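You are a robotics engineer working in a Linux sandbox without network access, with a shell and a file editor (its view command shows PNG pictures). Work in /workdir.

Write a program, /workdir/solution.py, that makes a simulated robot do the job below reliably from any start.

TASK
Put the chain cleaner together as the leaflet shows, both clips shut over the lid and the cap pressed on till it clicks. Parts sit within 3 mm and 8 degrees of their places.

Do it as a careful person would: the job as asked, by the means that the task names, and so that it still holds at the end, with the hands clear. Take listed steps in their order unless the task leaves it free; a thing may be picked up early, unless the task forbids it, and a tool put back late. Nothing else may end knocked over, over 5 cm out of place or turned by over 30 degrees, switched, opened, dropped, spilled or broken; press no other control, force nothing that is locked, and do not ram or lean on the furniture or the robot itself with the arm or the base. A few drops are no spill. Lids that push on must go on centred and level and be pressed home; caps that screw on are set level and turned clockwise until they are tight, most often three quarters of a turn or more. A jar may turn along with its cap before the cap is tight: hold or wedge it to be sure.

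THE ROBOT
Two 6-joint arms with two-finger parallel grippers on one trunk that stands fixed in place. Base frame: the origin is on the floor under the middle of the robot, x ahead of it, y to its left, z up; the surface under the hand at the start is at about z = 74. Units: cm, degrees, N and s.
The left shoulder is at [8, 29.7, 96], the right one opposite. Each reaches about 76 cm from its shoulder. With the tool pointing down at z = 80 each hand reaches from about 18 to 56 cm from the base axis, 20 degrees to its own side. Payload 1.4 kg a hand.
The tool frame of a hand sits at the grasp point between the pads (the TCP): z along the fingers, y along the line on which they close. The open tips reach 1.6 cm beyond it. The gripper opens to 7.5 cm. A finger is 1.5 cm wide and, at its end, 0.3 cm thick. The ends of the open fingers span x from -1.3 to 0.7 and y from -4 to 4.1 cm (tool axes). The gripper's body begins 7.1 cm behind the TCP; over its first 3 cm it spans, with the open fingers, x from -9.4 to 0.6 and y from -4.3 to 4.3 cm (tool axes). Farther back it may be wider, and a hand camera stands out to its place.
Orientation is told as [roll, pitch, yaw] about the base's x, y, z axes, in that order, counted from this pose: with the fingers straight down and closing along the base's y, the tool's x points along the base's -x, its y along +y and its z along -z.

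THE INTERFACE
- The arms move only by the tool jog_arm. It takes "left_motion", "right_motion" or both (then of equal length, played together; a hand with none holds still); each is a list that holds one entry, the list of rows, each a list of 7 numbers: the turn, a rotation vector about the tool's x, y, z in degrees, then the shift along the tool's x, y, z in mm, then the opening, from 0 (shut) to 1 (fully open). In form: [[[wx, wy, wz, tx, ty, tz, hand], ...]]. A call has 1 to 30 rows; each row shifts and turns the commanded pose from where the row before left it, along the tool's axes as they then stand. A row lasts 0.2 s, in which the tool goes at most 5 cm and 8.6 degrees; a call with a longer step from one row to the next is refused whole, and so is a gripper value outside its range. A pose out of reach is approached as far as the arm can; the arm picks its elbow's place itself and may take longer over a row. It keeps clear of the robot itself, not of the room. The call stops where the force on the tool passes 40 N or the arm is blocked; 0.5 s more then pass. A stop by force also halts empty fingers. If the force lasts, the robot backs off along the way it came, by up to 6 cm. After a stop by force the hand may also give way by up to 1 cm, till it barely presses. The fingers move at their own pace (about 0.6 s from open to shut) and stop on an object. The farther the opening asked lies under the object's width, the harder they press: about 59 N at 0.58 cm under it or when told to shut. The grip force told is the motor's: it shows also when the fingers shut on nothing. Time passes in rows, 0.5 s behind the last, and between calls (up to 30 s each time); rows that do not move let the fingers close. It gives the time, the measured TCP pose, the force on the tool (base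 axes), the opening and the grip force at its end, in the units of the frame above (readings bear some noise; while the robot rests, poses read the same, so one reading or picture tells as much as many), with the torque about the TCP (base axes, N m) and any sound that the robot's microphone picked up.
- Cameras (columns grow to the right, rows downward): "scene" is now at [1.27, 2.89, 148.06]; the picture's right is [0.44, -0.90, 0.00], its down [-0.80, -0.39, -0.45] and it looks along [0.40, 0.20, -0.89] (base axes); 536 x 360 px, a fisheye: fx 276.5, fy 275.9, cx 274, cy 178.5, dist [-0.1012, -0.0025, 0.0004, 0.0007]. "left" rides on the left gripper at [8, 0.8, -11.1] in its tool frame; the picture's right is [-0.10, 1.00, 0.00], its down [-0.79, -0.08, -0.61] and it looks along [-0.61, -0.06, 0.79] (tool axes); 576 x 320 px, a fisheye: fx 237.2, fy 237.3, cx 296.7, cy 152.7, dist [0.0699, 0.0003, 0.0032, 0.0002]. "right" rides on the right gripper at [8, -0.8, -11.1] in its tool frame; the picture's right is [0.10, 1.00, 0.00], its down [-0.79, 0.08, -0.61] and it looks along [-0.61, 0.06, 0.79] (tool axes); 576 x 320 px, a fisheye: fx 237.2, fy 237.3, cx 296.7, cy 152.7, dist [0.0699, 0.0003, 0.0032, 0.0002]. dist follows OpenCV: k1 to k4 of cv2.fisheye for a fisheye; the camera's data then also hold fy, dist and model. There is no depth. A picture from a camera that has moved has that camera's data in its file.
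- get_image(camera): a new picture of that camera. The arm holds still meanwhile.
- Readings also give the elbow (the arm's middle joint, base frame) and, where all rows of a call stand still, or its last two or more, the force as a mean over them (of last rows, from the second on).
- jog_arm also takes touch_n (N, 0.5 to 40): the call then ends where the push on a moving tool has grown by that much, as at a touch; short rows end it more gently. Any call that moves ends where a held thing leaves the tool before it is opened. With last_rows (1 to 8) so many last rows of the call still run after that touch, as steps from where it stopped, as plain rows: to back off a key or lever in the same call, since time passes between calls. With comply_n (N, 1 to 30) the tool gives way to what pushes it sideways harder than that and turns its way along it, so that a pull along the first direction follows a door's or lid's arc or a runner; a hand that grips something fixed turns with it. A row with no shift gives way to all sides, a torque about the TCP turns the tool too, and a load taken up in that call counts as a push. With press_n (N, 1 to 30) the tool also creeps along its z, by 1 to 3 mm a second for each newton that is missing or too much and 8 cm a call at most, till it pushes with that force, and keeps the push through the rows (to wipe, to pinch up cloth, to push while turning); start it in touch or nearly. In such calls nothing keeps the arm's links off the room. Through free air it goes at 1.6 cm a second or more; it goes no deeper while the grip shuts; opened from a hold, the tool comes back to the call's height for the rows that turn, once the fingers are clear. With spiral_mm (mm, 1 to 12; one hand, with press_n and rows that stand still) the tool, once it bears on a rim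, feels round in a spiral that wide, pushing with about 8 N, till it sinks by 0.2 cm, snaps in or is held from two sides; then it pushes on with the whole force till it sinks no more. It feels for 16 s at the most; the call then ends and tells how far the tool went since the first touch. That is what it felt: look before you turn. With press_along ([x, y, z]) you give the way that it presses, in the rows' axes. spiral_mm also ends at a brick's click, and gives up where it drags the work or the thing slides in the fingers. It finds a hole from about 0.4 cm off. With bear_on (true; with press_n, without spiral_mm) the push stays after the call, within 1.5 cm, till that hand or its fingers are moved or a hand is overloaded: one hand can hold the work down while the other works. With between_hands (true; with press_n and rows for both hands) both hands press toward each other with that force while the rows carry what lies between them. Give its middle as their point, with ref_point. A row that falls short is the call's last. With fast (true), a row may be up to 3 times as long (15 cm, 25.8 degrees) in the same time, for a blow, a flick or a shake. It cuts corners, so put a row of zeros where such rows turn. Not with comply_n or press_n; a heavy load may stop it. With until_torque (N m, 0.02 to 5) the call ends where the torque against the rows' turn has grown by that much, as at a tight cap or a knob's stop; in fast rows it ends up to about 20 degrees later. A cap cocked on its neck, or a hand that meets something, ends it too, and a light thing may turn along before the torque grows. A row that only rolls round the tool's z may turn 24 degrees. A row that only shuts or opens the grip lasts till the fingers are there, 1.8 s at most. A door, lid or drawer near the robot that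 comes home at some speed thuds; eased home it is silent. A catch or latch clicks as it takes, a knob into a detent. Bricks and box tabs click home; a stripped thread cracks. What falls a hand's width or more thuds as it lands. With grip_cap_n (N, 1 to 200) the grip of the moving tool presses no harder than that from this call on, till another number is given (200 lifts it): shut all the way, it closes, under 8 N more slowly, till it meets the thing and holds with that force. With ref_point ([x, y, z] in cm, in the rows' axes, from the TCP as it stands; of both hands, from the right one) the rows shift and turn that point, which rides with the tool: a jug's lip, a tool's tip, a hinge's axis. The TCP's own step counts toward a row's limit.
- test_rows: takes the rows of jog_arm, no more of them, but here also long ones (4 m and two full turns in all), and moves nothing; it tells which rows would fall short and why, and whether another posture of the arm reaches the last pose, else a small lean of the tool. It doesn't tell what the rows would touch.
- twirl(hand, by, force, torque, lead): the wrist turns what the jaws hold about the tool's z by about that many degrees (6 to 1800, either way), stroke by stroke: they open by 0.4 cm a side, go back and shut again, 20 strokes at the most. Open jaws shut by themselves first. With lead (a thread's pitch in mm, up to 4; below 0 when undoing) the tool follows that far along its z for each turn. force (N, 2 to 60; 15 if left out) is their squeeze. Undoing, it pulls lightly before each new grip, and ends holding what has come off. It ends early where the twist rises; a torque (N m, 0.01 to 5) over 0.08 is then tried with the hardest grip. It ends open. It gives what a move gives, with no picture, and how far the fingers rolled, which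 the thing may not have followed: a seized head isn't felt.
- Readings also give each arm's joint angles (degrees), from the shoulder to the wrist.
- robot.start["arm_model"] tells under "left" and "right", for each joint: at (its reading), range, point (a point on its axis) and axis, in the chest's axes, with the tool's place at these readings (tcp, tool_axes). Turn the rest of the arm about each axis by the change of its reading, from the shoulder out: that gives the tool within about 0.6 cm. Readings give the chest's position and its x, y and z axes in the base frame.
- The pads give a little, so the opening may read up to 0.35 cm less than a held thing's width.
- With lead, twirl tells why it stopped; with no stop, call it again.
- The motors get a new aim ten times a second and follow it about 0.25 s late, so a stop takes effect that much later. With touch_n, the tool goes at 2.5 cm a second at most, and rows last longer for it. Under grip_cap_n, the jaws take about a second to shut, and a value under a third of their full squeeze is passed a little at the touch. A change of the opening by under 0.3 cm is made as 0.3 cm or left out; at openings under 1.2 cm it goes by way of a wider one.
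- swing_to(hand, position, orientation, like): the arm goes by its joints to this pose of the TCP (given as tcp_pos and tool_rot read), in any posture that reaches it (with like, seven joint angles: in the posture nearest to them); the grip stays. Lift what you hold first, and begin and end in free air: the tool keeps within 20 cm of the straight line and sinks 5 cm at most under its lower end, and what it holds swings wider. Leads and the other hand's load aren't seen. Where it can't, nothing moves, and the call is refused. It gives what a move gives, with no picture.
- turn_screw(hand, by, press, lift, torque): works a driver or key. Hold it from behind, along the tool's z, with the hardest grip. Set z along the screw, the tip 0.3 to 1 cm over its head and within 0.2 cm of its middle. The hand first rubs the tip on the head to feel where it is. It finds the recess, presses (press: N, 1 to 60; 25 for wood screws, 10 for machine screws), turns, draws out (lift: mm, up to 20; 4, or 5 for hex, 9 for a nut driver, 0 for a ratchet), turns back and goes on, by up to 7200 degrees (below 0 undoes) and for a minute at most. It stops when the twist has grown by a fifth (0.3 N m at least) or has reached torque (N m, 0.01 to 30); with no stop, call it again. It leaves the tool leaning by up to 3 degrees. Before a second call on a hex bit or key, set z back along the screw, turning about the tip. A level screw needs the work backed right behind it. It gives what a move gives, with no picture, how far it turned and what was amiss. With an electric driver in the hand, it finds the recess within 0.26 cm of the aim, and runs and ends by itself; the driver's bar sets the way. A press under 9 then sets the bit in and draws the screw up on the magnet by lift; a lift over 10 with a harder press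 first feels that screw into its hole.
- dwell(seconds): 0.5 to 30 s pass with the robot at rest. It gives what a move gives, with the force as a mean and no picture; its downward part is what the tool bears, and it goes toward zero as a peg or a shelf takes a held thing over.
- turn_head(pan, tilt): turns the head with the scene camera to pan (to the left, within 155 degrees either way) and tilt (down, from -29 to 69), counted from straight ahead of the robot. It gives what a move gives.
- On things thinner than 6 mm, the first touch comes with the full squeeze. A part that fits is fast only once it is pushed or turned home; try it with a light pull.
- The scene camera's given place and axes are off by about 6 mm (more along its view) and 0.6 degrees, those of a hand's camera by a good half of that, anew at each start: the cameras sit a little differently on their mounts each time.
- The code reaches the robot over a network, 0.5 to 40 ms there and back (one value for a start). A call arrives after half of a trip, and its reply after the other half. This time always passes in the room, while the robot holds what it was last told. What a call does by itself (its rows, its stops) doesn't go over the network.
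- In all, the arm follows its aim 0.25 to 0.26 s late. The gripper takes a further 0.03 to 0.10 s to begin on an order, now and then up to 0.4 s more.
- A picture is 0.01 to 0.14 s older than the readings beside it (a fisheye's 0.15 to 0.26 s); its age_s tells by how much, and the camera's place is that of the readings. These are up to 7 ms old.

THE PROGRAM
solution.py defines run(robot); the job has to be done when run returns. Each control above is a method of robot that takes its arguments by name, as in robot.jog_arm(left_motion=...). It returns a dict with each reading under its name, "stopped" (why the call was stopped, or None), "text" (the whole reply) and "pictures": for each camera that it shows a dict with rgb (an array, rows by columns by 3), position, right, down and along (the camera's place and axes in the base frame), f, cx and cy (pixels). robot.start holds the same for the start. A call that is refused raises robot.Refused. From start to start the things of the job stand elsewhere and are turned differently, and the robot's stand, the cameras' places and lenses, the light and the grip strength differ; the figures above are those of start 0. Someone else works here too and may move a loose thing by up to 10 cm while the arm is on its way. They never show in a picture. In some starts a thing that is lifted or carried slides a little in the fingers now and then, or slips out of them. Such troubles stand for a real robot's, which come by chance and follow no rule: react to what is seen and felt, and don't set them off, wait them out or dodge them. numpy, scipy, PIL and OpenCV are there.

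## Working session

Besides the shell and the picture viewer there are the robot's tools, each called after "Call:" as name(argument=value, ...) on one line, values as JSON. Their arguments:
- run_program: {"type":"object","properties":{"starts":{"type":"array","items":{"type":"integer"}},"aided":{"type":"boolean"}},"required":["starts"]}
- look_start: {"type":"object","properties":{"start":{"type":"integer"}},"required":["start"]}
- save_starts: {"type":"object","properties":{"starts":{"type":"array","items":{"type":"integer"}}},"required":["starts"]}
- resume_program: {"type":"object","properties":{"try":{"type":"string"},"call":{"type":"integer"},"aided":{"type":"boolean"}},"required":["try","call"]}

Start 0 reads:
time: 0.0
left_tcp_pos: [31.08, 24.81, 101.95]
left_tool_rot: [-0.2, -0.8, -0.3]
left_ft_force: [-1.2, 1.2, -0.3]
left_torque: [-0.01, -0.04, -0.04]
left_gripper_width: 7.5
left_grasp_force: 0.1
left_joint angles: [10.0, 5.7, 0.0, 89.4, 84.0, 90.0, 9.7]
left_elbow: [10.6, 29.2, 122.3]
right_tcp_pos: [26.86, -3.02, 96.72]
right_tool_rot: [1.6, 0.2, 0.8]
right_ft_force: [-0.8, -0.1, -0.8]
right_torque: [-0.01, 0.02, 0.0]
right_gripper_width: 7.5
right_grasp_force: 0.1
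right_joint angles: [46.4, 20.8, 0.0, 82.9, 75.3, 88.7, 45.6]
right_elbow: [13.8, -21.81, 120.7]
chest position: [-0.0, 0.02, 96.0]
chest axes: [[1.0, -0.0004, 0.0], [0.0004, 1.0, 0.0], [0.0, 0.0, 1.0]]
head pan, tilt: [26.2, 63.3]
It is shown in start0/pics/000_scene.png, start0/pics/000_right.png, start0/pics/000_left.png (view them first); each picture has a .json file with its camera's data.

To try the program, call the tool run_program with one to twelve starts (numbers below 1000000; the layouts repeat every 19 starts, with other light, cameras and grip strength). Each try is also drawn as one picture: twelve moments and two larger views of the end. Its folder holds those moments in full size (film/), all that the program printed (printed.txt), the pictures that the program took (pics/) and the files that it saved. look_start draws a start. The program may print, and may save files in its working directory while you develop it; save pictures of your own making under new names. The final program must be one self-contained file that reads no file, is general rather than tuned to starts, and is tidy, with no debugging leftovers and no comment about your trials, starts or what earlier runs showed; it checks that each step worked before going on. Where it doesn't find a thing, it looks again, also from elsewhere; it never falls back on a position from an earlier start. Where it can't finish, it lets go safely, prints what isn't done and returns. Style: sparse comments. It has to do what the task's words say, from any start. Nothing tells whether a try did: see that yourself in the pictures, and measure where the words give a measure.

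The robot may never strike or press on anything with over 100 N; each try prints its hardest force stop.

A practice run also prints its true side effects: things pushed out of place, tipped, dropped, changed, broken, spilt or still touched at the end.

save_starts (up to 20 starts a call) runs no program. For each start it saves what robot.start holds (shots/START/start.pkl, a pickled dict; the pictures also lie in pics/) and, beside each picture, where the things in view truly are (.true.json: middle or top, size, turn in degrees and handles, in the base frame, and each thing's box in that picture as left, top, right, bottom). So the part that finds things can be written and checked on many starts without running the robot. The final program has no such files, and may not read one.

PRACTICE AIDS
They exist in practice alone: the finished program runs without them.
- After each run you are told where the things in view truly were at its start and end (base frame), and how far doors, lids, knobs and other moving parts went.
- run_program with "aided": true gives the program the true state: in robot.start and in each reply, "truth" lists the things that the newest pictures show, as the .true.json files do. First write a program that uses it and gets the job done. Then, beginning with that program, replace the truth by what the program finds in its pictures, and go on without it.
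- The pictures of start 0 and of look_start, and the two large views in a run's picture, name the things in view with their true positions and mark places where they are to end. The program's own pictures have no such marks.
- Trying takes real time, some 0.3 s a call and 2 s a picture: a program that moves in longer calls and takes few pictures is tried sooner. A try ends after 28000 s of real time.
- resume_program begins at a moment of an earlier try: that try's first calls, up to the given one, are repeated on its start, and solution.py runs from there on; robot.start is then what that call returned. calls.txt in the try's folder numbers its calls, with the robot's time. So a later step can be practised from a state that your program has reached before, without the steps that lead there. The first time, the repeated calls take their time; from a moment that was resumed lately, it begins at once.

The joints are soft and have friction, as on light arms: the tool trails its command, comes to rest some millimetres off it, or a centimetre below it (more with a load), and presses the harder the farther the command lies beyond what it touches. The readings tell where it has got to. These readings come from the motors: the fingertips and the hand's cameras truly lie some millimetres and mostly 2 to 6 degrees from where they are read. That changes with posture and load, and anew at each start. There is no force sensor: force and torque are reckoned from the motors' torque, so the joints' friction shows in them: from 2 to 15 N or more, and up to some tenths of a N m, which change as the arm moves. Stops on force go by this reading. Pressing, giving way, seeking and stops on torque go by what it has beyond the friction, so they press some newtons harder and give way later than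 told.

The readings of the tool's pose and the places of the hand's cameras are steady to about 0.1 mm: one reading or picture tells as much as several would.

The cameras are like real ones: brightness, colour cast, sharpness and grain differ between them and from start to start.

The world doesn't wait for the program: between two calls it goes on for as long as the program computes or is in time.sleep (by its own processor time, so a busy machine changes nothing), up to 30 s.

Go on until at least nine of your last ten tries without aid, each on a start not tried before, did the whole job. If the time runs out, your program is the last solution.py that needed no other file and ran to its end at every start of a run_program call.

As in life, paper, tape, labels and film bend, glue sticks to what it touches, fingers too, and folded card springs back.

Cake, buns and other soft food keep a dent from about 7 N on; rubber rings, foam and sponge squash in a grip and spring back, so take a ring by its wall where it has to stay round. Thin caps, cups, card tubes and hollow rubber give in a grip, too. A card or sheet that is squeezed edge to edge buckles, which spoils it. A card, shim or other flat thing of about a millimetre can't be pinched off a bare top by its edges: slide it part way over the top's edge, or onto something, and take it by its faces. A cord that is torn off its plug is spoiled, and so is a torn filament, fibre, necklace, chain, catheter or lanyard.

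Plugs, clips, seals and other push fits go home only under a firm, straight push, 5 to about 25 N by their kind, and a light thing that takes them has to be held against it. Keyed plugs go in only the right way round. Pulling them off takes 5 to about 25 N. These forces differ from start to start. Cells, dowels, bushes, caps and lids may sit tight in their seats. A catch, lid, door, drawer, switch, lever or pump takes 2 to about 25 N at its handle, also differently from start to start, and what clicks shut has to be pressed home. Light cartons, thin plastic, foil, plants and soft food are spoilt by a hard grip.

```bash
cd /workdir; ls -laR . | head -50; cat start0/pics/*.json
```

```text
.:
total 16
drwxr-xr-x  4 agent agent 4096 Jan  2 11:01 .
drwxr-xr-x 22 root  root  4096 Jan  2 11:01 ..
drwxr-xr-x  2 agent agent 4096 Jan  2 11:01 pics
drwxr-xr-x  3 agent agent 4096 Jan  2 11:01 start0

./pics:
total 8
drwxr-xr-x 2 agent agent 4096 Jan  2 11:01 .
drwxr-xr-x 4 agent agent 4096 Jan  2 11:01 ..

./start0:
total 12
drwxr-xr-x 3 agent agent 4096 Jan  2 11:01 .
drwxr-xr-x 4 agent agent 4096 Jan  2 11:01 ..
drwxr-xr-x 2 agent agent 4096 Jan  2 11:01 pics

./start0/pics:
total 900
drwxr-xr-x 2 agent agent   4096 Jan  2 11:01 .
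drwxr-xr-x 3 agent agent   4096 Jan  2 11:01 ..
-rw-r--r-- 1 agent agent    271 Jan  1  1970 000_left.json
-rw-r--r-- 1 agent agent 250896 Jan  1  1970 000_left.png
-rw-r--r-- 1 agent agent    268 Jan  1  1970 000_right.json
-rw-r--r-- 1 agent agent 303272 Jan  1  1970 000_right.png
-rw-r--r-- 1 agent agent    271 Jan  1  1970 000_scene.json
-rw-r--r-- 1 agent agent 339194 Jan  1  1970 000_scene.png
{"position": [22.96, 25.71, 112.86], "right": [0.1023, 0.9947, -0.0032], "down": [0.7791, -0.0781, 0.622], "along": [0.6185, -0.0661, -0.783], "f": 237.2, "cx": 296.7, "cy": 152.7, "fy": 237.3, "dist": [0.0699, 0.0003, 0.0032, 0.0002], "model": "fisheye", "age_s": 0.207}{"position": [18.78, -4.15, 107.78], "right": [-0.1123, 0.9933, 0.027], "down": [0.7898, 0.0728, 0.609], "along": [0.603, 0.0898, -0.7927], "f": 237.2, "cx": 296.7, "cy": 152.7, "fy": 237.3, "dist": [0.0699, 0.0003, 0.0032, 0.0002], "model": "fisheye", "age_s": 0.229}{"position": [1.27, 2.89, 148.06], "right": [0.4408, -0.8976, 0.0], "down": [-0.8019, -0.3938, -0.4494], "along": [0.4034, 0.1981, -0.8934], "f": 276.5, "cx": 274.0, "cy": 178.5, "fy": 275.9, "dist": [-0.1012, -0.0025, 0.0004, 0.0007], "model": "fisheye", "age_s": 0.211}
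```

View /workdir/start0/pics/000_scene.png

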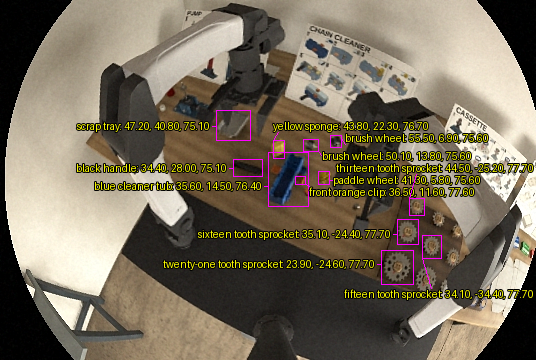

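View /workdir/start0/pics/000_right.png

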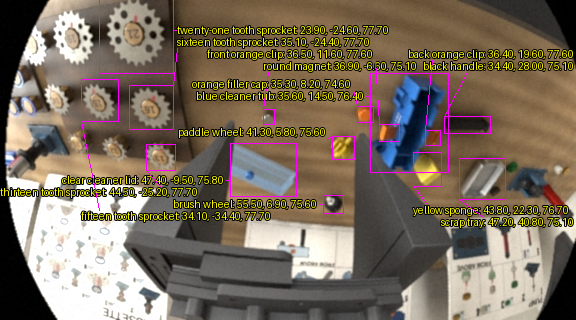

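View /workdir/start0/pics/000_left.png

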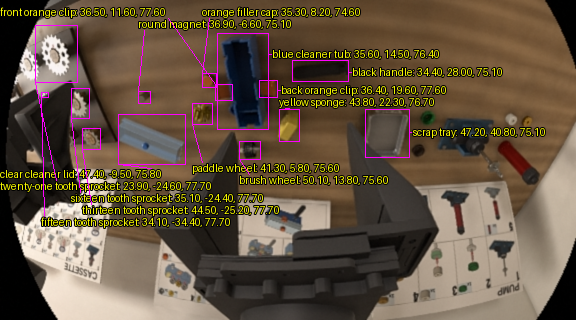

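Call:
save_starts(starts=[0,1,2,3,4,5,6,7,8,9,10,11,12,13,14,15,16,17,18])

```text
shots/0: start.pkl, pics/000_scene.true.json, pics/000_right.true.json, pics/000_left.true.json
shots/1: start.pkl, pics/000_scene.true.json, pics/000_right.true.json, pics/000_left.true.json
shots/2: start.pkl, pics/000_scene.true.json, pics/000_right.true.json, pics/000_left.true.json
shots/3: start.pkl, pics/000_scene.true.json, pics/000_right.true.json, pics/000_left.true.json
shots/4: start.pkl, pics/000_scene.true.json, pics/000_right.true.json, pics/000_left.true.json
shots/5: start.pkl, pics/000_scene.true.json, pics/000_right.true.json, pics/000_left.true.json
shots/6: start.pkl, pics/000_scene.true.json, pics/000_right.true.json, pics/000_left.true.json
shots/7: start.pkl, pics/000_scene.true.json, pics/000_right.true.json, pics/000_left.true.json
shots/8: start.pkl, pics/000_scene.true.json, pics/000_right.true.json, pics/000_left.true.json
shots/9: start.pkl, pics/000_scene.true.json, pics/000_right.true.json, pics/000_left.true.json
shots/10: start.pkl, pics/000_scene.true.json, pics/000_right.true.json, pics/000_left.true.json
shots/11: start.pkl, pics/000_scene.true.json, pics/000_right.true.json, pics/000_left.true.json
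shots/12: start.pkl, pics/000_scene.true.json, pics/000_right.true.json, pics/000_left.true.json
shots/13: start.pkl, pics/000_scene.true.json, pics/000_right.true.json, pics/000_left.true.json
shots/14: start.pkl, pics/000_scene.true.json, pics/000_right.true.json, pics/000_left.true.json
shots/15: start.pkl, pics/000_scene.true.json, pics/000_right.true.json, pics/000_left.true.json
shots/16: start.pkl, pics/000_scene.true.json, pics/000_right.true.json, pics/000_left.true.json
shots/17: start.pkl, pics/000_scene.true.json, pics/000_right.true.json, pics/000_left.true.json
shots/18: start.pkl, pics/000_scene.true.json, pics/000_right.true.json, pics/000_left.true.json
```

```bash
cd /workdir; ls -R shots | head -40; nproc; free -g; python3 -c "import cv2, scipy, numpy, sys; print(cv2.__version__, scipy.__version__, numpy.__version__, sys.version)"; pip list 2>/dev/null
```

```text
shots:
0
1
10
11
12
13
14
15
16
17
18
2
3
4
5
6
7
8
9

shots/0:
pics
start.pkl

shots/0/pics:
000_left.json
000_left.png
000_left.true.json
000_right.json
000_right.png
000_right.true.json
000_scene.json
000_scene.png
000_scene.true.json

shots/1:
pics
start.pkl

2
               total        used        free      shared  buff/cache   available
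Mem:               3           0           3           0           0           3
Swap:              0           0           0
4.12.0 1.16.1 2.3.5 3.13.15 (main, Aug  5 2026, 12:25:43) [GCC 15.3.0]
```

```bash
cd /workdir; for c in scene left right; do cat shots/0/pics/000_$c.true.json; echo; done; python3 -c "
import pickle
d=pickle.load(open('shots/0/start.pkl','rb'))
for k,v in d.items():
    if k!='pictures': print(k, repr(v))
for k,v in d['pictures'].items(): print(k, {a:(b if a!='rgb' else b.shape) for a,b in v.items()})
"; which gcc g++ cc; python3 -c "import matplotlib"; python3 -c "import torch"; python3 -c "import sklearn"; python3 -c "import numba"
```

```text
{"time_s": 0.0, "things": [{"name": "blue cleaner tub", "centre": [35.6, 14.5, 76.4], "size": [15.0, 6.6, 4.8], "yaw": 1.0, "tilt": 0, "foot_top_z": [74.0, 78.8], "box": [268, 152, 308, 206]}, {"name": "round magnet", "centre": [36.9, -6.6, 75.1], "size": [1.6, 1.6, 2.2], "yaw": 162.0, "tilt": 0, "foot_top_z": [74.0, 76.2]}, {"name": "yellow sponge", "centre": [43.8, 22.3, 76.7], "size": [2.0, 3.6, 5.4], "yaw": 58.0, "tilt": 0, "foot_top_z": [74.0, 79.4], "box": [273, 140, 284, 158]}, {"name": "brush wheel", "centre": [55.5, 6.9, 75.6], "size": [3.3, 4.4, 3.3], "yaw": 132.0, "tilt": 0, "foot_top_z": [74.0, 77.3], "box": [330, 135, 341, 147]}, {"name": "paddle wheel", "centre": [41.3, 5.8, 75.6], "size": [3.3, 4.4, 3.3], "yaw": -117.0, "tilt": 0, "foot_top_z": [74.0, 77.3], "box": [318, 171, 329, 184]}, {"name": "brush wheel", "centre": [50.1, 13.8, 75.6], "size": [3.3, 4.4, 3.3], "yaw": -174.0, "tilt": 0, "foot_top_z": [74.0, 77.3], "box": [303, 139, 318, 151]}, {"name": "clear cleaner lid", "centre": [47.4, -9.5, 75.8], "size": [15.6, 5.0, 3.7], "yaw": -118.0, "tilt": 0, "foot_top_z": [74.0, 77.7]}, {"name":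 "black handle", "centre": [34.4, 28.0, 75.1], "size": [2.2, 8.9, 2.3], "yaw": 6.0, "tilt": 0, "foot_top_z": [74.0, 76.3], "box": [233, 159, 262, 176]}, {"name": "orange filler cap", "centre": [35.3, 8.2, 74.6], "size": [2.1, 2.1, 1.3], "yaw": -102.0, "tilt": 0, "foot_top_z": [74.0, 75.3]}, {"name": "back orange clip", "centre": [36.4, 19.6, 77.6], "handles": [[36.4, 20.3, 77.7]], "moves": "turns", "axis": [-1.0, -0.01, 0.0], "pivot": [36.4, 18.3, 77.4], "now": 80.0, "shut_open": [0.0, 80.0]}, {"name": "front orange clip", "centre": [36.5, 11.6, 77.6], "handles": [[36.5, 10.9, 77.8]], "moves": "turns", "axis": [1.0, 0.01, 0.0], "pivot": [36.5, 12.9, 77.4], "now": 80.0, "shut_open": [0.0, 80.0], "box": [295, 176, 305, 184]}, {"name": "twenty-one tooth sprocket", "centre": [23.9, -24.6, 77.7], "size": [8.7, 8.7, 0.2], "yaw": -107.0, "tilt": 0, "foot_top_z": [77.6, 77.8], "box": [381, 250, 413, 284]}, {"name": "sixteen tooth sprocket", "centre": [35.1, -24.4, 77.7], "size": [6.7, 6.7, 0.2], "yaw": -119.0, "tilt": 0, "foot_top_z": [77.6, 77.8], "box": [397, 219, 418, 244]}, {"name": "thirteen tooth sprocket", "centre": [44.5, -25.2, 77.7], "size": [5.5, 5.5, 0.2], "yaw": -112.0, "tilt": 0, "foot_top_z": [77.6, 77.8], "box": [409, 198, 424, 215]}, {"name": "scrap tray", "centre": [47.2, 40.8, 75.1], "size": [7.5, 10.0, 2.2], "yaw": -90.0, "tilt": 0, "foot_top_z": [74.0, 76.2], "box": [216, 110, 250, 140]}, {"name": "fifteen tooth sprocket", "centre": [34.1, -34.4, 77.7], "size": [6.3, 6.3, 0.2], "yaw": -83.0, "tilt": 0, "foot_top_z": [77.6, 77.8], "box": [422, 235, 441, 258]}]}
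{"time_s": 0.0, "things": [{"name": "blue cleaner tub", "centre": [35.6, 14.5, 76.4], "size": [15.0, 6.6, 4.8], "yaw": 1.0, "tilt": 0, "foot_top_z": [74.0, 78.8], "box": [217, 33, 268, 129]}, {"name": "round magnet", "centre": [36.9, -6.6, 75.1], "size": [1.6, 1.6, 2.2], "yaw": 162.0, "tilt": 0, "foot_top_z": [74.0, 76.2], "box": [138, 91, 150, 103]}, {"name": "yellow sponge", "centre": [43.8, 22.3, 76.7], "size": [2.0, 3.6, 5.4], "yaw": 58.0, "tilt": 0, "foot_top_z": [74.0, 79.4], "box": [279, 109, 299, 141]}, {"name": "brush wheel", "centre": [55.5, 6.9, 75.6], "size": [3.3, 4.4, 3.3], "yaw": 132.0, "tilt": 0, "foot_top_z": [74.0, 77.3]}, {"name": "paddle wheel", "centre": [41.3, 5.8, 75.6], "size": [3.3, 4.4, 3.3], "yaw": -117.0, "tilt": 0, "foot_top_z": [74.0, 77.3], "box": [192, 103, 212, 124]}, {"name": "brush wheel", "centre": [50.1, 13.8, 75.6], "size": [3.3, 4.4, 3.3], "yaw": -174.0, "tilt": 0, "foot_top_z": [74.0, 77.3], "box": [239, 141, 260, 159]}, {"name": "clear cleaner lid", "centre": [47.4, -9.5, 75.8], "size": [15.6, 5.0, 3.7], "yaw": -118.0, "tilt": 0, "foot_top_z": [74.0, 77.7], "box": [118, 114, 185, 164]}, {"name": "black handle", "centre": [34.4, 28.0, 75.1], "size": [2.2, 8.9, 2.3], "yaw": 6.0, "tilt": 0, "foot_top_z": [74.0, 76.3], "box": [292, 60, 348, 81]}, {"name": "orange filler cap", "centre": [35.3, 8.2, 74.6], "size": [2.1, 2.1, 1.3], "yaw": -102.0, "tilt": 0, "foot_top_z": [74.0, 75.3], "box": [202, 73, 216, 87]}, {"name": "back orange clip", "centre": [36.4, 19.6, 77.6], "handles": [[36.4, 20.3, 77.7]], "moves": "turns", "axis": [-1.0, -0.01, 0.0], "pivot": [36.4, 18.3, 77.4], "now": 80.0, "shut_open": [0.0, 80.0], "box": [259, 80, 277, 97]}, {"name": "front orange clip", "centre": [36.5, 11.6, 77.6], "handles": [[36.5, 10.9, 77.8]], "moves":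 "turns", "axis": [1.0, 0.01, 0.0], "pivot": [36.5, 12.9, 77.4], "now": 80.0, "shut_open": [0.0, 80.0], "box": [215, 84, 232, 100]}, {"name": "twenty-one tooth sprocket", "centre": [23.9, -24.6, 77.7], "size": [8.7, 8.7, 0.2], "yaw": -107.0, "tilt": 0, "foot_top_z": [77.6, 77.8], "box": [35, 25, 77, 82]}, {"name": "sixteen tooth sprocket", "centre": [35.1, -24.4, 77.7], "size": [6.7, 6.7, 0.2], "yaw": -119.0, "tilt": 0, "foot_top_z": [77.6, 77.8], "box": [71, 88, 89, 118]}, {"name": "thirteen tooth sprocket", "centre": [44.5, -25.2, 77.7], "size": [5.5, 5.5, 0.2], "yaw": -112.0, "tilt": 0, "foot_top_z": [77.6, 77.8], "box": [82, 128, 100, 149]}, {"name": "scrap tray", "centre": [47.2, 40.8, 75.1], "size": [7.5, 10.0, 2.2], "yaw": -90.0, "tilt": 0, "foot_top_z": [74.0, 76.2], "box": [365, 109, 409, 157]}, {"name": "fifteen tooth sprocket", "centre": [34.1, -34.4, 77.7], "size": [6.3, 6.3, 0.2], "yaw": -83.0, "tilt": 0, "foot_top_z": [77.6, 77.8], "box": [41, 92, 48, 97]}]}
{"time_s": 0.0, "things": [{"name": "blue cleaner tub", "centre": [35.6, 14.5, 76.4], "size": [15.0, 6.6, 4.8], "yaw": 1.0, "tilt": 0, "foot_top_z": [74.0, 78.8], "box": [370, 73, 448, 172]}, {"name": "round magnet", "centre": [36.9, -6.6, 75.1], "size": [1.6, 1.6, 2.2], "yaw": 162.0, "tilt": 0, "foot_top_z": [74.0, 76.2], "box": [263, 109, 274, 124]}, {"name": "yellow sponge", "centre": [43.8, 22.3, 76.7], "size": [2.0, 3.6, 5.4], "yaw": 58.0, "tilt": 0, "foot_top_z": [74.0, 79.4], "box": [413, 152, 441, 186]}, {"name": "brush wheel", "centre": [55.5, 6.9, 75.6], "size": [3.3, 4.4, 3.3], "yaw": 132.0, "tilt": 0, "foot_top_z": [74.0, 77.3], "box": [323, 195, 343, 213]}, {"name": "paddle wheel", "centre": [41.3, 5.8, 75.6], "size": [3.3, 4.4, 3.3], "yaw": -117.0, "tilt": 0, "foot_top_z": [74.0, 77.3], "box":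 [332, 136, 354, 159]}, {"name": "brush wheel", "centre": [50.1, 13.8, 75.6], "size": [3.3, 4.4, 3.3], "yaw": -174.0, "tilt": 0, "foot_top_z": [74.0, 77.3]}, {"name": "clear cleaner lid", "centre": [47.4, -9.5, 75.8], "size": [15.6, 5.0, 3.7], "yaw": -118.0, "tilt": 0, "foot_top_z": [74.0, 77.7], "box": [230, 143, 296, 196]}, {"name": "black handle", "centre": [34.4, 28.0, 75.1], "size": [2.2, 8.9, 2.3], "yaw": 6.0, "tilt": 0, "foot_top_z": [74.0, 76.3], "box": [444, 116, 490, 133]}, {"name": "orange filler cap", "centre": [35.3, 8.2, 74.6], "size": [2.1, 2.1, 1.3], "yaw": -102.0, "tilt": 0, "foot_top_z": [74.0, 75.3], "box": [357, 106, 373, 122]}, {"name": "back orange clip", "centre": [36.4, 19.6, 77.6], "handles": [[36.4, 20.3, 77.7]], "moves": "turns", "axis": [-1.0, -0.01, 0.0], "pivot": [36.4, 18.3, 77.4], "now": 80.0, "shut_open": [0.0, 80.0], "box": [425, 130, 440, 145]}, {"name": "front orange clip", "centre": [36.5, 11.6, 77.6], "handles": [[36.5, 10.9, 77.8]], "moves": "turns", "axis": [1.0, 0.01, 0.0], "pivot": [36.5, 12.9, 77.4], "now": 80.0, "shut_open": [0.0, 80.0], "box": [379, 124, 399, 141]}, {"name": "twenty-one tooth sprocket", "centre": [23.9, -24.6, 77.7], "size": [8.7, 8.7, 0.2], "yaw": -107.0, "tilt": 0, "foot_top_z": [77.6, 77.8], "box": [99, -10, 173, 73]}, {"name": "sixteen tooth sprocket", "centre": [35.1, -24.4, 77.7], "size": [6.7, 6.7, 0.2], "yaw": -119.0, "tilt": 0, "foot_top_z": [77.6, 77.8], "box": [129, 85, 173, 129]}, {"name": "thirteen tooth sprocket", "centre": [44.5, -25.2, 77.7], "size": [5.5, 5.5, 0.2], "yaw": -112.0, "tilt": 0, "foot_top_z": [77.6, 77.8], "box": [146, 144, 175, 170]}, {"name": "scrap tray", "centre": [47.2, 40.8, 75.1], "size": [7.5, 10.0, 2.2], "yaw": -90.0, "tilt": 0, "foot_top_z": [74.0, 76.2], "box": [459, 158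, 505, 199]}, {"name": "fifteen tooth sprocket", "centre": [34.1, -34.4, 77.7], "size": [6.3, 6.3, 0.2], "yaw": -83.0, "tilt": 0, "foot_top_z": [77.6, 77.8], "box": [81, 79, 118, 121]}]}
stopped None
text 'time: 0.0\nleft_tcp_pos: [31.08, 24.81, 101.95]\nleft_tool_rot: [-0.2, -0.8, -0.3]\nleft_ft_force: [-1.2, 1.2, -0.3]\nleft_torque: [-0.01, -0.04, -0.04]\nleft_gripper_width: 7.5\nleft_grasp_force: 0.1\nleft_joint angles: [10.0, 5.7, 0.0, 89.4, 84.0, 90.0, 9.7]\nleft_elbow: [10.6, 29.2, 122.3]\nright_tcp_pos: [26.86, -3.02, 96.72]\nright_tool_rot: [1.6, 0.2, 0.8]\nright_ft_force: [-0.8, -0.1, -0.8]\nright_torque: [-0.01, 0.02, 0.0]\nright_gripper_width: 7.5\nright_grasp_force: 0.1\nright_joint angles: [46.4, 20.8, 0.0, 82.9, 75.3, 88.7, 45.6]\nright_elbow: [13.8, -21.81, 120.7]\nchest position: [-0.0, 0.02, 96.0]\nchest axes: [[1.0, -0.0004, 0.0], [0.0004, 1.0, 0.0], [0.0, 0.0, 1.0]]\nhead pan, tilt: [26.2, 63.3]'
time 0.0
left_tcp_pos [31.08, 24.81, 101.95]
left_tool_rot [-0.2, -0.8, -0.3]
left_ft_force [-1.2, 1.2, -0.3]
left_torque [-0.01, -0.04, -0.04]
left_gripper_width 7.5
left_grasp_force 0.1
left_joint angles [10.0, 5.7, 0.0, 89.4, 84.0, 90.0, 9.7]
left_elbow [10.6, 29.2, 122.3]
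right_tcp_pos [26.86, -3.02, 96.72]
right_tool_rot [1.6, 0.2, 0.8]
right_ft_force [-0.8, -0.1, -0.8]
right_torque [-0.01, 0.02, 0.0]
right_gripper_width 7.5
right_grasp_force 0.1
right_joint angles [46.4, 20.8, 0.0, 82.9, 75.3, 88.7, 45.6]
right_elbow [13.8, -21.81, 120.7]
chest position [-0.0, 0.02, 96.0]
chest axes [[1.0, -0.0004, 0.0], [0.0004, 1.0, 0.0], [0.0, 0.0, 1.0]]
head pan, tilt [26.2, 63.3]
arm_model {'left': {'at': [10.0, 5.74, 0.0, 89.39, 84.02, 89.97, 9.68], 'range': [[-148.0, 173.0], [-88.0, 118.0], [0.0, 0.0], [2.0, 175.0], [-88.0, 88.0], [2.0, 178.0], [-118.0, 118.0]], 'point': [[6.0, 30.0, -4.09], [7.97, 29.65, 0.0], [7.97, 29.65, 0.0], [10.57, 29.19, 26.27], [35.13, 24.86, 30.05], [39.13, 24.16, 22.71], [35.29, 24.83, 19.12]], 'axis': [[0.0, 0.0, -1.0], [0.1737, 0.9848, 0.0], [0.0, 0.0, 0.0], [0.1737, 0.9848, 0.0], [0.1737, 0.9848, 0.0], [0.9847, -0.1736, 0.0148], [-0.0145, 0.0031, 0.9999]], 'slides': [False, False, False, False, False, False, False], 'tcp': [31.08, 24.82, 5.96], 'tool_axes': [[-0.9999, 0.0055, -0.0145], [0.0056, 1.0, -0.003], [0.0145, -0.0031, -0.9999]]}, 'right': {'at': [46.38, 20.78, 0.0, 82.9, 75.33, 88.72, 45.58], 'range': [[-148.0, 173.0], [-88.0, 118.0], [0.0, 0.0], [2.0, 175.0], [-88.0, 88.0], [2.0, 178.0], [-118.0, 118.0]], 'point': [[6.0, -30.0, -4.09], [7.38, -28.55, 0.0], [7.38, -28.55, 0.0], [13.84, -21.77, 24.68], [31.24, -3.51, 24.72], [34.05, -0.56, 17.39], [31.32, -3.32, 13.79]], 'axis': [[0.0, 0.0, 1.0], [-0.724, 0.6899, 0.0], [0.0, 0.0, 0.0], [-0.724, 0.6899, 0.0], [-0.724, 0.6899, 0.0], [-0.6898, -0.7238, -0.0172], [-0.0043, 0.0278, -0.9996]], 'slides': [False, False, False, False, False, False, False], 'tcp': [26.86, -3.02, 0.71], 'tool_axes': [[-0.9999, -0.0143, 0.0039], [-0.0142, 0.9995, 0.0279], [-0.0043, 0.0278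, -0.9996]]}}
scene {'position': array([  1.27,   2.89, 148.06]), 'right': array([ 0.4408, -0.8976,  0.    ]), 'down': array([-0.8019, -0.3938, -0.4494]), 'along': array([ 0.4034,  0.1981, -0.8934]), 'f': 276.5, 'cx': 274.0, 'cy': 178.5, 'fy': 275.9, 'dist': array([-0.1012, -0.0025,  0.0004,  0.0007]), 'model': 'fisheye', 'age_s': 0.211, 'rgb': (360, 536, 3)}
right {'position': array([ 18.78,  -4.15, 107.78]), 'right': array([-0.1123,  0.9933,  0.027 ]), 'down': array([0.7898, 0.0728, 0.609 ]), 'along': array([ 0.603 ,  0.0898, -0.7927]), 'f': 237.2, 'cx': 296.7, 'cy': 152.7, 'fy': 237.3, 'dist': array([0.0699, 0.0003, 0.0032, 0.0002]), 'model': 'fisheye', 'age_s': 0.229, 'rgb': (320, 576, 3)}
left {'position': array([ 22.96,  25.71, 112.86]), 'right': array([ 0.1023,  0.9947, -0.0032]), 'down': array([ 0.7791, -0.0781,  0.622 ]), 'along': array([ 0.6185, -0.0661, -0.783 ]), 'f': 237.2, 'cx': 296.7, 'cy': 152.7, 'fy': 237.3, 'dist': array([0.0699, 0.0003, 0.0032, 0.0002]), 'model': 'fisheye', 'age_s': 0.207, 'rgb': (320, 576, 3)}which: no gcc in (/usr/local/sbin:/usr/local/bin:/usr/sbin:/usr/bin:/sbin:/bin)
which: no g++ in (/usr/local/sbin:/usr/local/bin:/usr/sbin:/usr/bin:/sbin:/bin)
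which: no cc in (/usr/local/sbin:/usr/local/bin:/usr/sbin:/usr/bin:/sbin:/bin)
Traceback (most recent call last):
  File "<string>", line 1, in <module>
    import matplotlib
ModuleNotFoundError: No module named 'matplotlib'
Traceback (most recent call last):
  File "<string>", line 1, in <module>
    import torch
ModuleNotFoundError: No module named 'torch'
Traceback (most recent call last):
  File "<string>", line 1, in <module>
    import sklearn
ModuleNotFoundError: No module named 'sklearn'
Traceback (most recent call last):
  File "<string>", line 1, in <module>
    import numba
ModuleNotFoundError: No module named 'numba'
```

Call:
look_start(start=1)

```text
time: 0.0
left_tcp_pos: [33.19, 21.63, 96.5]
left_tool_rot: [0.0, -0.6, -0.5]
left_ft_force: [-1.1, -0.2, -0.6]
left_torque: [-0.02, 0.02, -0.03]
left_gripper_width: 7.5
left_grasp_force: 0.0
left_joint angles: [15.0, 11.5, 0.0, 95.2, 72.7, 90.2, 14.5]
left_elbow: [12.99, 28.09, 121.89]
right_tcp_pos: [26.83, -4.22, 96.54]
right_tool_rot: [0.2, -0.2, 1.0]
right_ft_force: [-0.7, -0.3, -0.1]
right_torque: [0.04, 0.0, 0.02]
right_gripper_width: 7.5
right_grasp_force: 0.2
right_joint angles: [45.7, 19.4, 0.0, 85.1, 75.2, 90.0, 44.7]
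right_elbow: [13.51, -22.29, 120.9]
chest position: [-0.0, -0.0, 96.0]
chest axes: [[1.0, 0.0002, 0.0], [-0.0002, 1.0, 0.0], [0.0, 0.0, 1.0]]
head pan, tilt: [1.5, 60.6]
pictures: runs/002_start1/pics/000_scene.png, runs/002_start1/pics/000_right.png, runs/002_start1/pics/000_left.png
```

View /workdir/runs/002_start1/pics/000_scene.png

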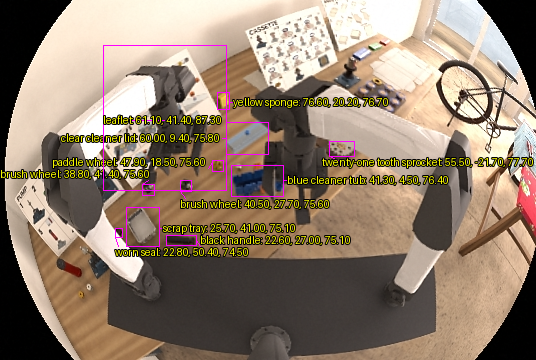

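```bash
cd /workdir; mkdir -p tmp; python3 -c "
import cv2,numpy as np
ims=[cv2.imread(f'shots/{i}/pics/000_scene.png') for i in range(19)]
ims.append(ims[0]*0)
for k in range(0,20,10):
  pass
rows=[np.hstack(ims[i:i+3]) for i in range(0,9,3)]
cv2.imwrite('tmp/a.png',np.vstack(rows))
rows=[np.hstack(ims[i:i+3]) for i in range(9,18,3)]
cv2.imwrite('tmp/b.png',np.vstack(rows))
"
python3 - <<'E'
import json
for i in range(19):
    T={}
    for c in ['scene','left','right']:
        for t in json.load(open(f'/workdir/shots/{i}/pics/000_{c}.true.json'))['things']:
            T[(t['name'],tuple(t['centre']))]=t
    print(i)
    for k,t in sorted(T.items()):
        if 'sprocket' in k[0]: continue
        if 'clip' in k[0]: continue
        print('   ',k[0],t['centre'],t.get('size'),t.get('yaw'),t.get('tilt')) if i<3 or 'tub' in k[0] else None
E
```

```text
0
    black handle [34.4, 28.0, 75.1] [2.2, 8.9, 2.3] 6.0 0
    blue cleaner tub [35.6, 14.5, 76.4] [15.0, 6.6, 4.8] 1.0 0
    brush wheel [50.1, 13.8, 75.6] [3.3, 4.4, 3.3] -174.0 0
    brush wheel [55.5, 6.9, 75.6] [3.3, 4.4, 3.3] 132.0 0
    clear cleaner lid [47.4, -9.5, 75.8] [15.6, 5.0, 3.7] -118.0 0
    orange filler cap [35.3, 8.2, 74.6] [2.1, 2.1, 1.3] -102.0 0
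    paddle wheel [41.3, 5.8, 75.6] [3.3, 4.4, 3.3] -117.0 0
    round magnet [36.9, -6.6, 75.1] [1.6, 1.6, 2.2] 162.0 0
    scrap tray [47.2, 40.8, 75.1] [7.5, 10.0, 2.2] -90.0 0
    yellow sponge [43.8, 22.3, 76.7] [2.0, 3.6, 5.4] 58.0 0
1
    black handle [22.6, 27.0, 75.1] [2.2, 8.9, 2.3] 180.0 0
    blue cleaner tub [41.3, 4.5, 76.4] [15.0, 6.6, 4.8] -72.0 0
    brush wheel [38.8, 41.4, 75.6] [3.3, 4.4, 3.3] 32.0 0
    brush wheel [40.5, 27.7, 75.6] [3.3, 4.4, 3.3] -17.0 0
    clear cleaner lid [60.0, 9.4, 75.8] [15.6, 5.0, 3.7] -47.0 0
    leaflet [61.1, 41.4, 87.3] [42.0, 19.3, 26.5] -42.0 0
    new seal [17.1, 44.7, 74.5] [2.9, 2.9, 1.0] -45.0 0
    orange filler cap [46.8, -8.4, 74.6] [2.1, 2.1, 1.3] -160.0 0
    paddle wheel [47.9, 18.5, 75.6] [3.3, 4.4, 3.3] 114.0 0
    round magnet [47.4, 11.3, 75.1] [1.6, 1.6, 2.2] -45.0 0
    scrap tray [25.7, 41.0, 75.1] [7.5, 10.0, 2.2] -45.0 0
    worn seal [22.8, 50.4, 74.5] [2.9, 2.9, 1.0] -45.0 0
    yellow sponge [76.6, 20.2, 76.7] [2.0, 3.6, 5.4] 49.0 0
2
    black handle [60.3, 5.4, 75.1] [2.2, 8.9, 2.3] 98.0 0
    blue cleaner tub [47.9, 12.6, 76.4] [15.0, 6.6, 4.8] -102.0 0
    blue spacer [27.3, -50.7, 77.1] [4.1, 4.1, 0.3] -90.0 0
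    blue spacer [33.7, -50.7, 77.1] [4.1, 4.1, 0.3] -90.0 0
    blue spacer [40.1, -50.7, 77.1] [4.1, 4.1, 0.3] -90.0 0
    brush wheel [46.9, 25.2, 75.6] [3.3, 4.4, 3.3] -42.0 0
    brush wheel [58.2, 14.2, 75.6] [3.3, 4.4, 3.3] 90.0 0
    clear cleaner lid [57.3, -7.0, 75.8] [15.6, 5.0, 3.7] -89.0 0
    paddle wheel [64.4, 31.5, 75.6] [3.3, 4.4, 3.3] 179.0 0
    round magnet [46.9, -7.2, 75.1] [1.6, 1.6, 2.2] -11.0 0
    yellow sponge [51.0, -11.8, 76.7] [2.0, 3.6, 5.4] 169.0 0
3
    blue cleaner tub [37.5, 17.3, 76.4] [15.0, 6.6, 4.8] -92.0 0
4
    blue cleaner tub [55.2, 32.0, 76.4] [15.0, 6.6, 4.8] -112.0 0
5
    blue cleaner tub [53.1, 7.5, 76.4] [15.0, 6.6, 4.8] 166.0 0
6
    blue cleaner tub [34.2, 16.2, 76.4] [15.0, 6.6, 4.8] 18.0 0
7
    blue cleaner tub [45.2, 4.7, 76.4] [15.0, 6.6, 4.8] 102.0 0
8
    blue cleaner tub [43.7, 22.6, 76.4] [15.0, 6.6, 4.8] 37.0 0
9
    blue cleaner tub [49.6, 12.7, 76.4] [15.0, 6.6, 4.8] 2.0 0
10
    blue cleaner tub [52.5, 26.0, 76.4] [15.0, 6.6, 4.8] 153.0 0
11
    blue cleaner tub [51.0, 8.8, 76.4] [15.0, 6.6, 4.8] 80.0 0
12
    blue cleaner tub [47.9, -5.1, 76.4] [15.0, 6.6, 4.8] -97.0 0
13
    blue cleaner tub [44.1, 18.9, 76.4] [15.0, 6.6, 4.8] 97.0 0
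14
    blue cleaner tub [44.8, 26.8, 76.4] [15.0, 6.6, 4.8] -179.0 0
15
    blue cleaner tub [51.5, 7.7, 76.4] [15.0, 6.6, 4.8] -18.0 0
16
    blue cleaner tub [42.1, 6.2, 76.4] [15.0, 6.6, 4.8] -102.0 0
17
    blue cleaner tub [41.2, 14.0, 76.4] [15.0, 6.6, 4.8] 7.0 0
18
    blue cleaner tub [43.2, 18.4, 76.4] [15.0, 6.6, 4.8] -160.0 0
```

View /workdir/tmp/a.png

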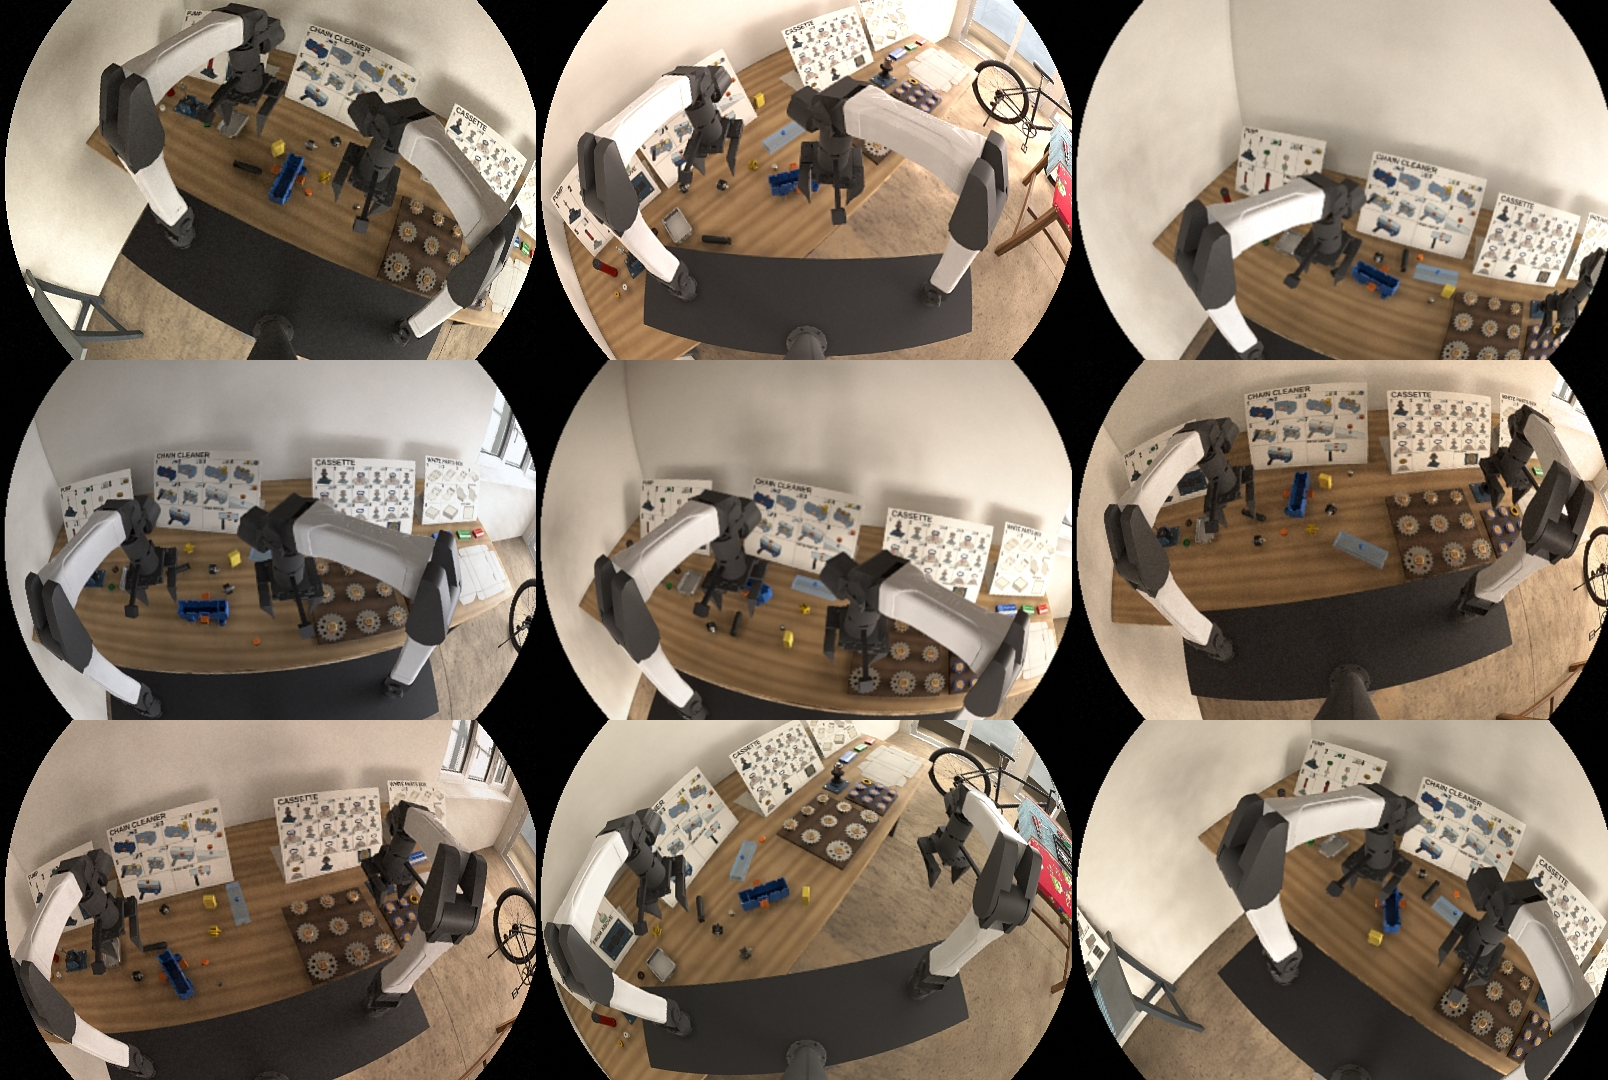

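View /workdir/tmp/b.png

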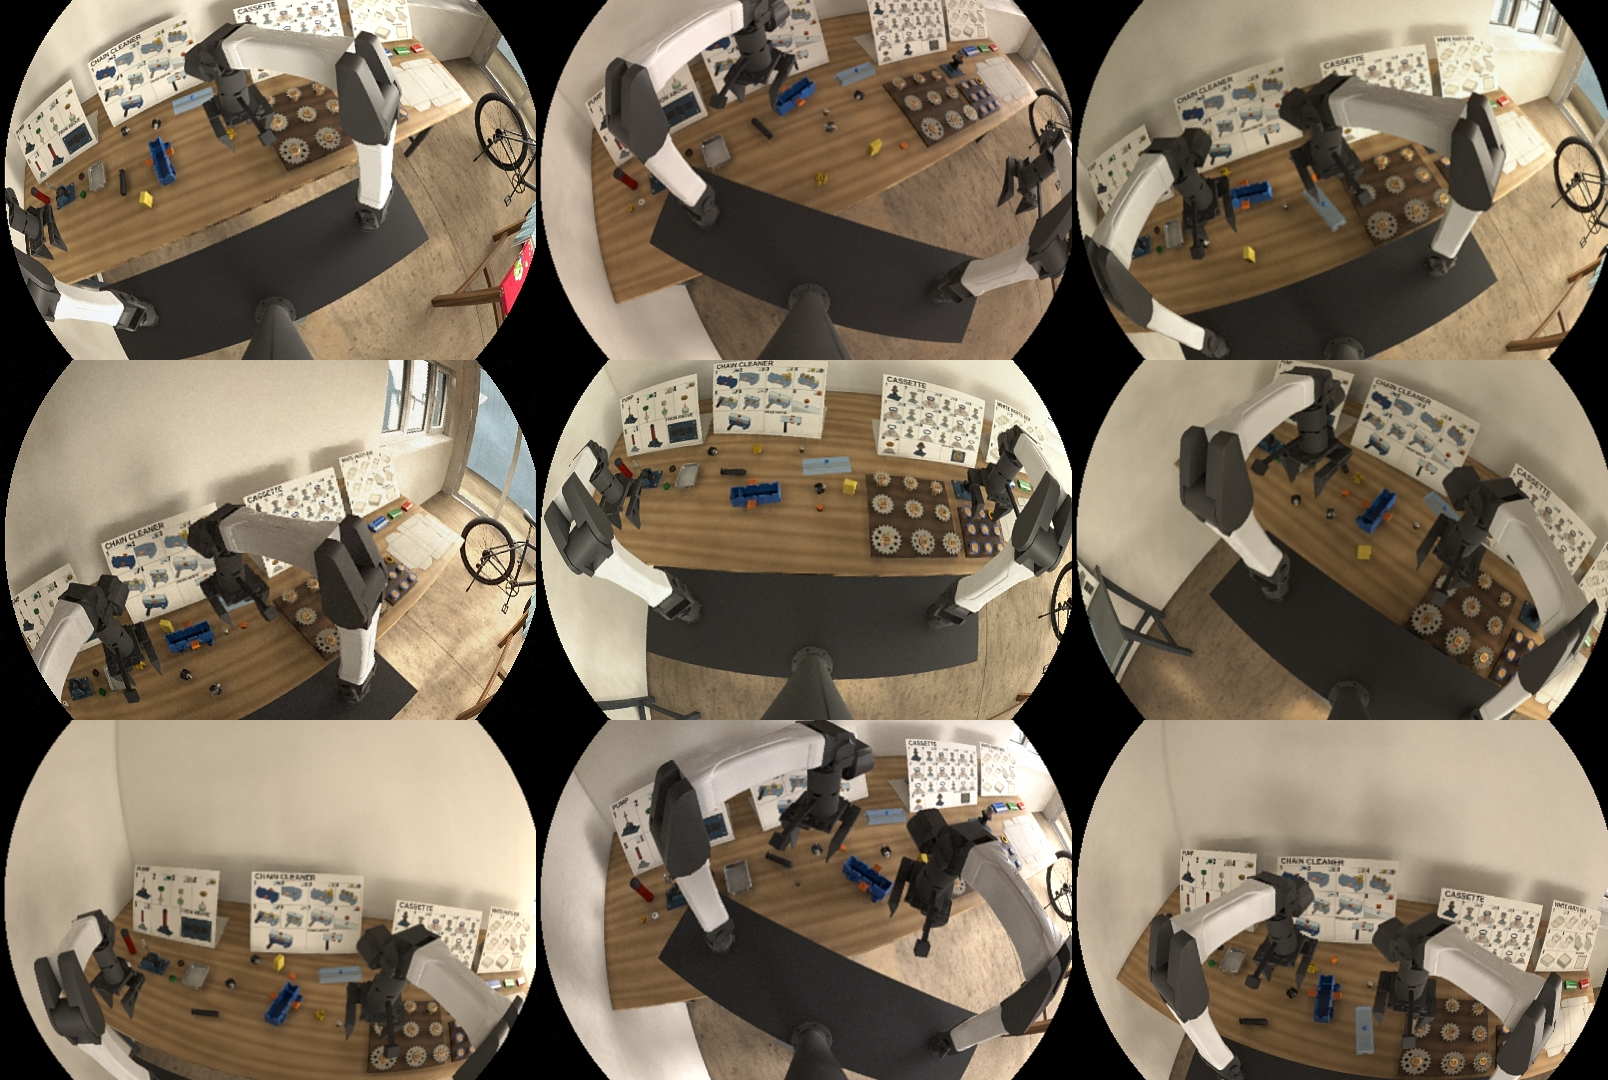

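```bash
cd /workdir; cat > lib0.py <<'E'
import numpy as np, cv2, pickle, json
from scipy.spatial.transform import Rotation as Rot
R0=np.diag([-1.,1,-1])
def rpy2R(r): return Rot.from_euler('xyz',r,degrees=True).as_matrix()@R0
def R2rpy(R): return Rot.from_matrix(R@R0).as_euler('xyz',degrees=True)
def pose(rep,h): return np.array(rep[h+'_tcp_pos'],float), rpy2R(rep[h+'_tool_rot'])
def rows_to(p,R,p1,R1,g,step=3.0,ang=7.0):
    rv=Rot.from_matrix(R.T@R1).as_rotvec()
    n=int(max(1,np.ceil(np.linalg.norm(p1-p)/step),np.ceil(np.degrees(np.linalg.norm(rv))/ang)))
    rows=[];Rc=R.copy()
    for i in range(n):
        t=Rc.T@(p1-p)/n*10
        rows.append([*np.degrees(rv/n),*t,g])
        Rc=Rc@Rot.from_rotvec(rv/n).as_matrix()
    return [[float(x) for x in r] for r in rows]
E
cat lib0.py > solution.py; cat >> solution.py <<'E'
def run(robot):
    rep=robot.start
    print(rep.get('truth'))
    h='left'
    def go(p1,rpy,g=1):
        nonlocal rep
        p,R=pose(rep,h)
        rows=rows_to(p,R,np.array(p1,float),rpy2R(rpy),g)
        print(robot.test_rows(**{h+'_motion':[rows]})['text'])
        rep=robot.jog_arm(**{h+'_motion':[rows]})
        print(p1,rpy,rep['text'],list(rep['pictures']))
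    for y in (24,14,6):
      go([50,y,103],[0,-60,0])
      r=robot.get_image(camera=h)
      print(r['text'])
    go([54,14,98],[0,-60,0])
    r=robot.get_image(camera=h)
    print(r.keys())
E
```

```text
(no output)
```

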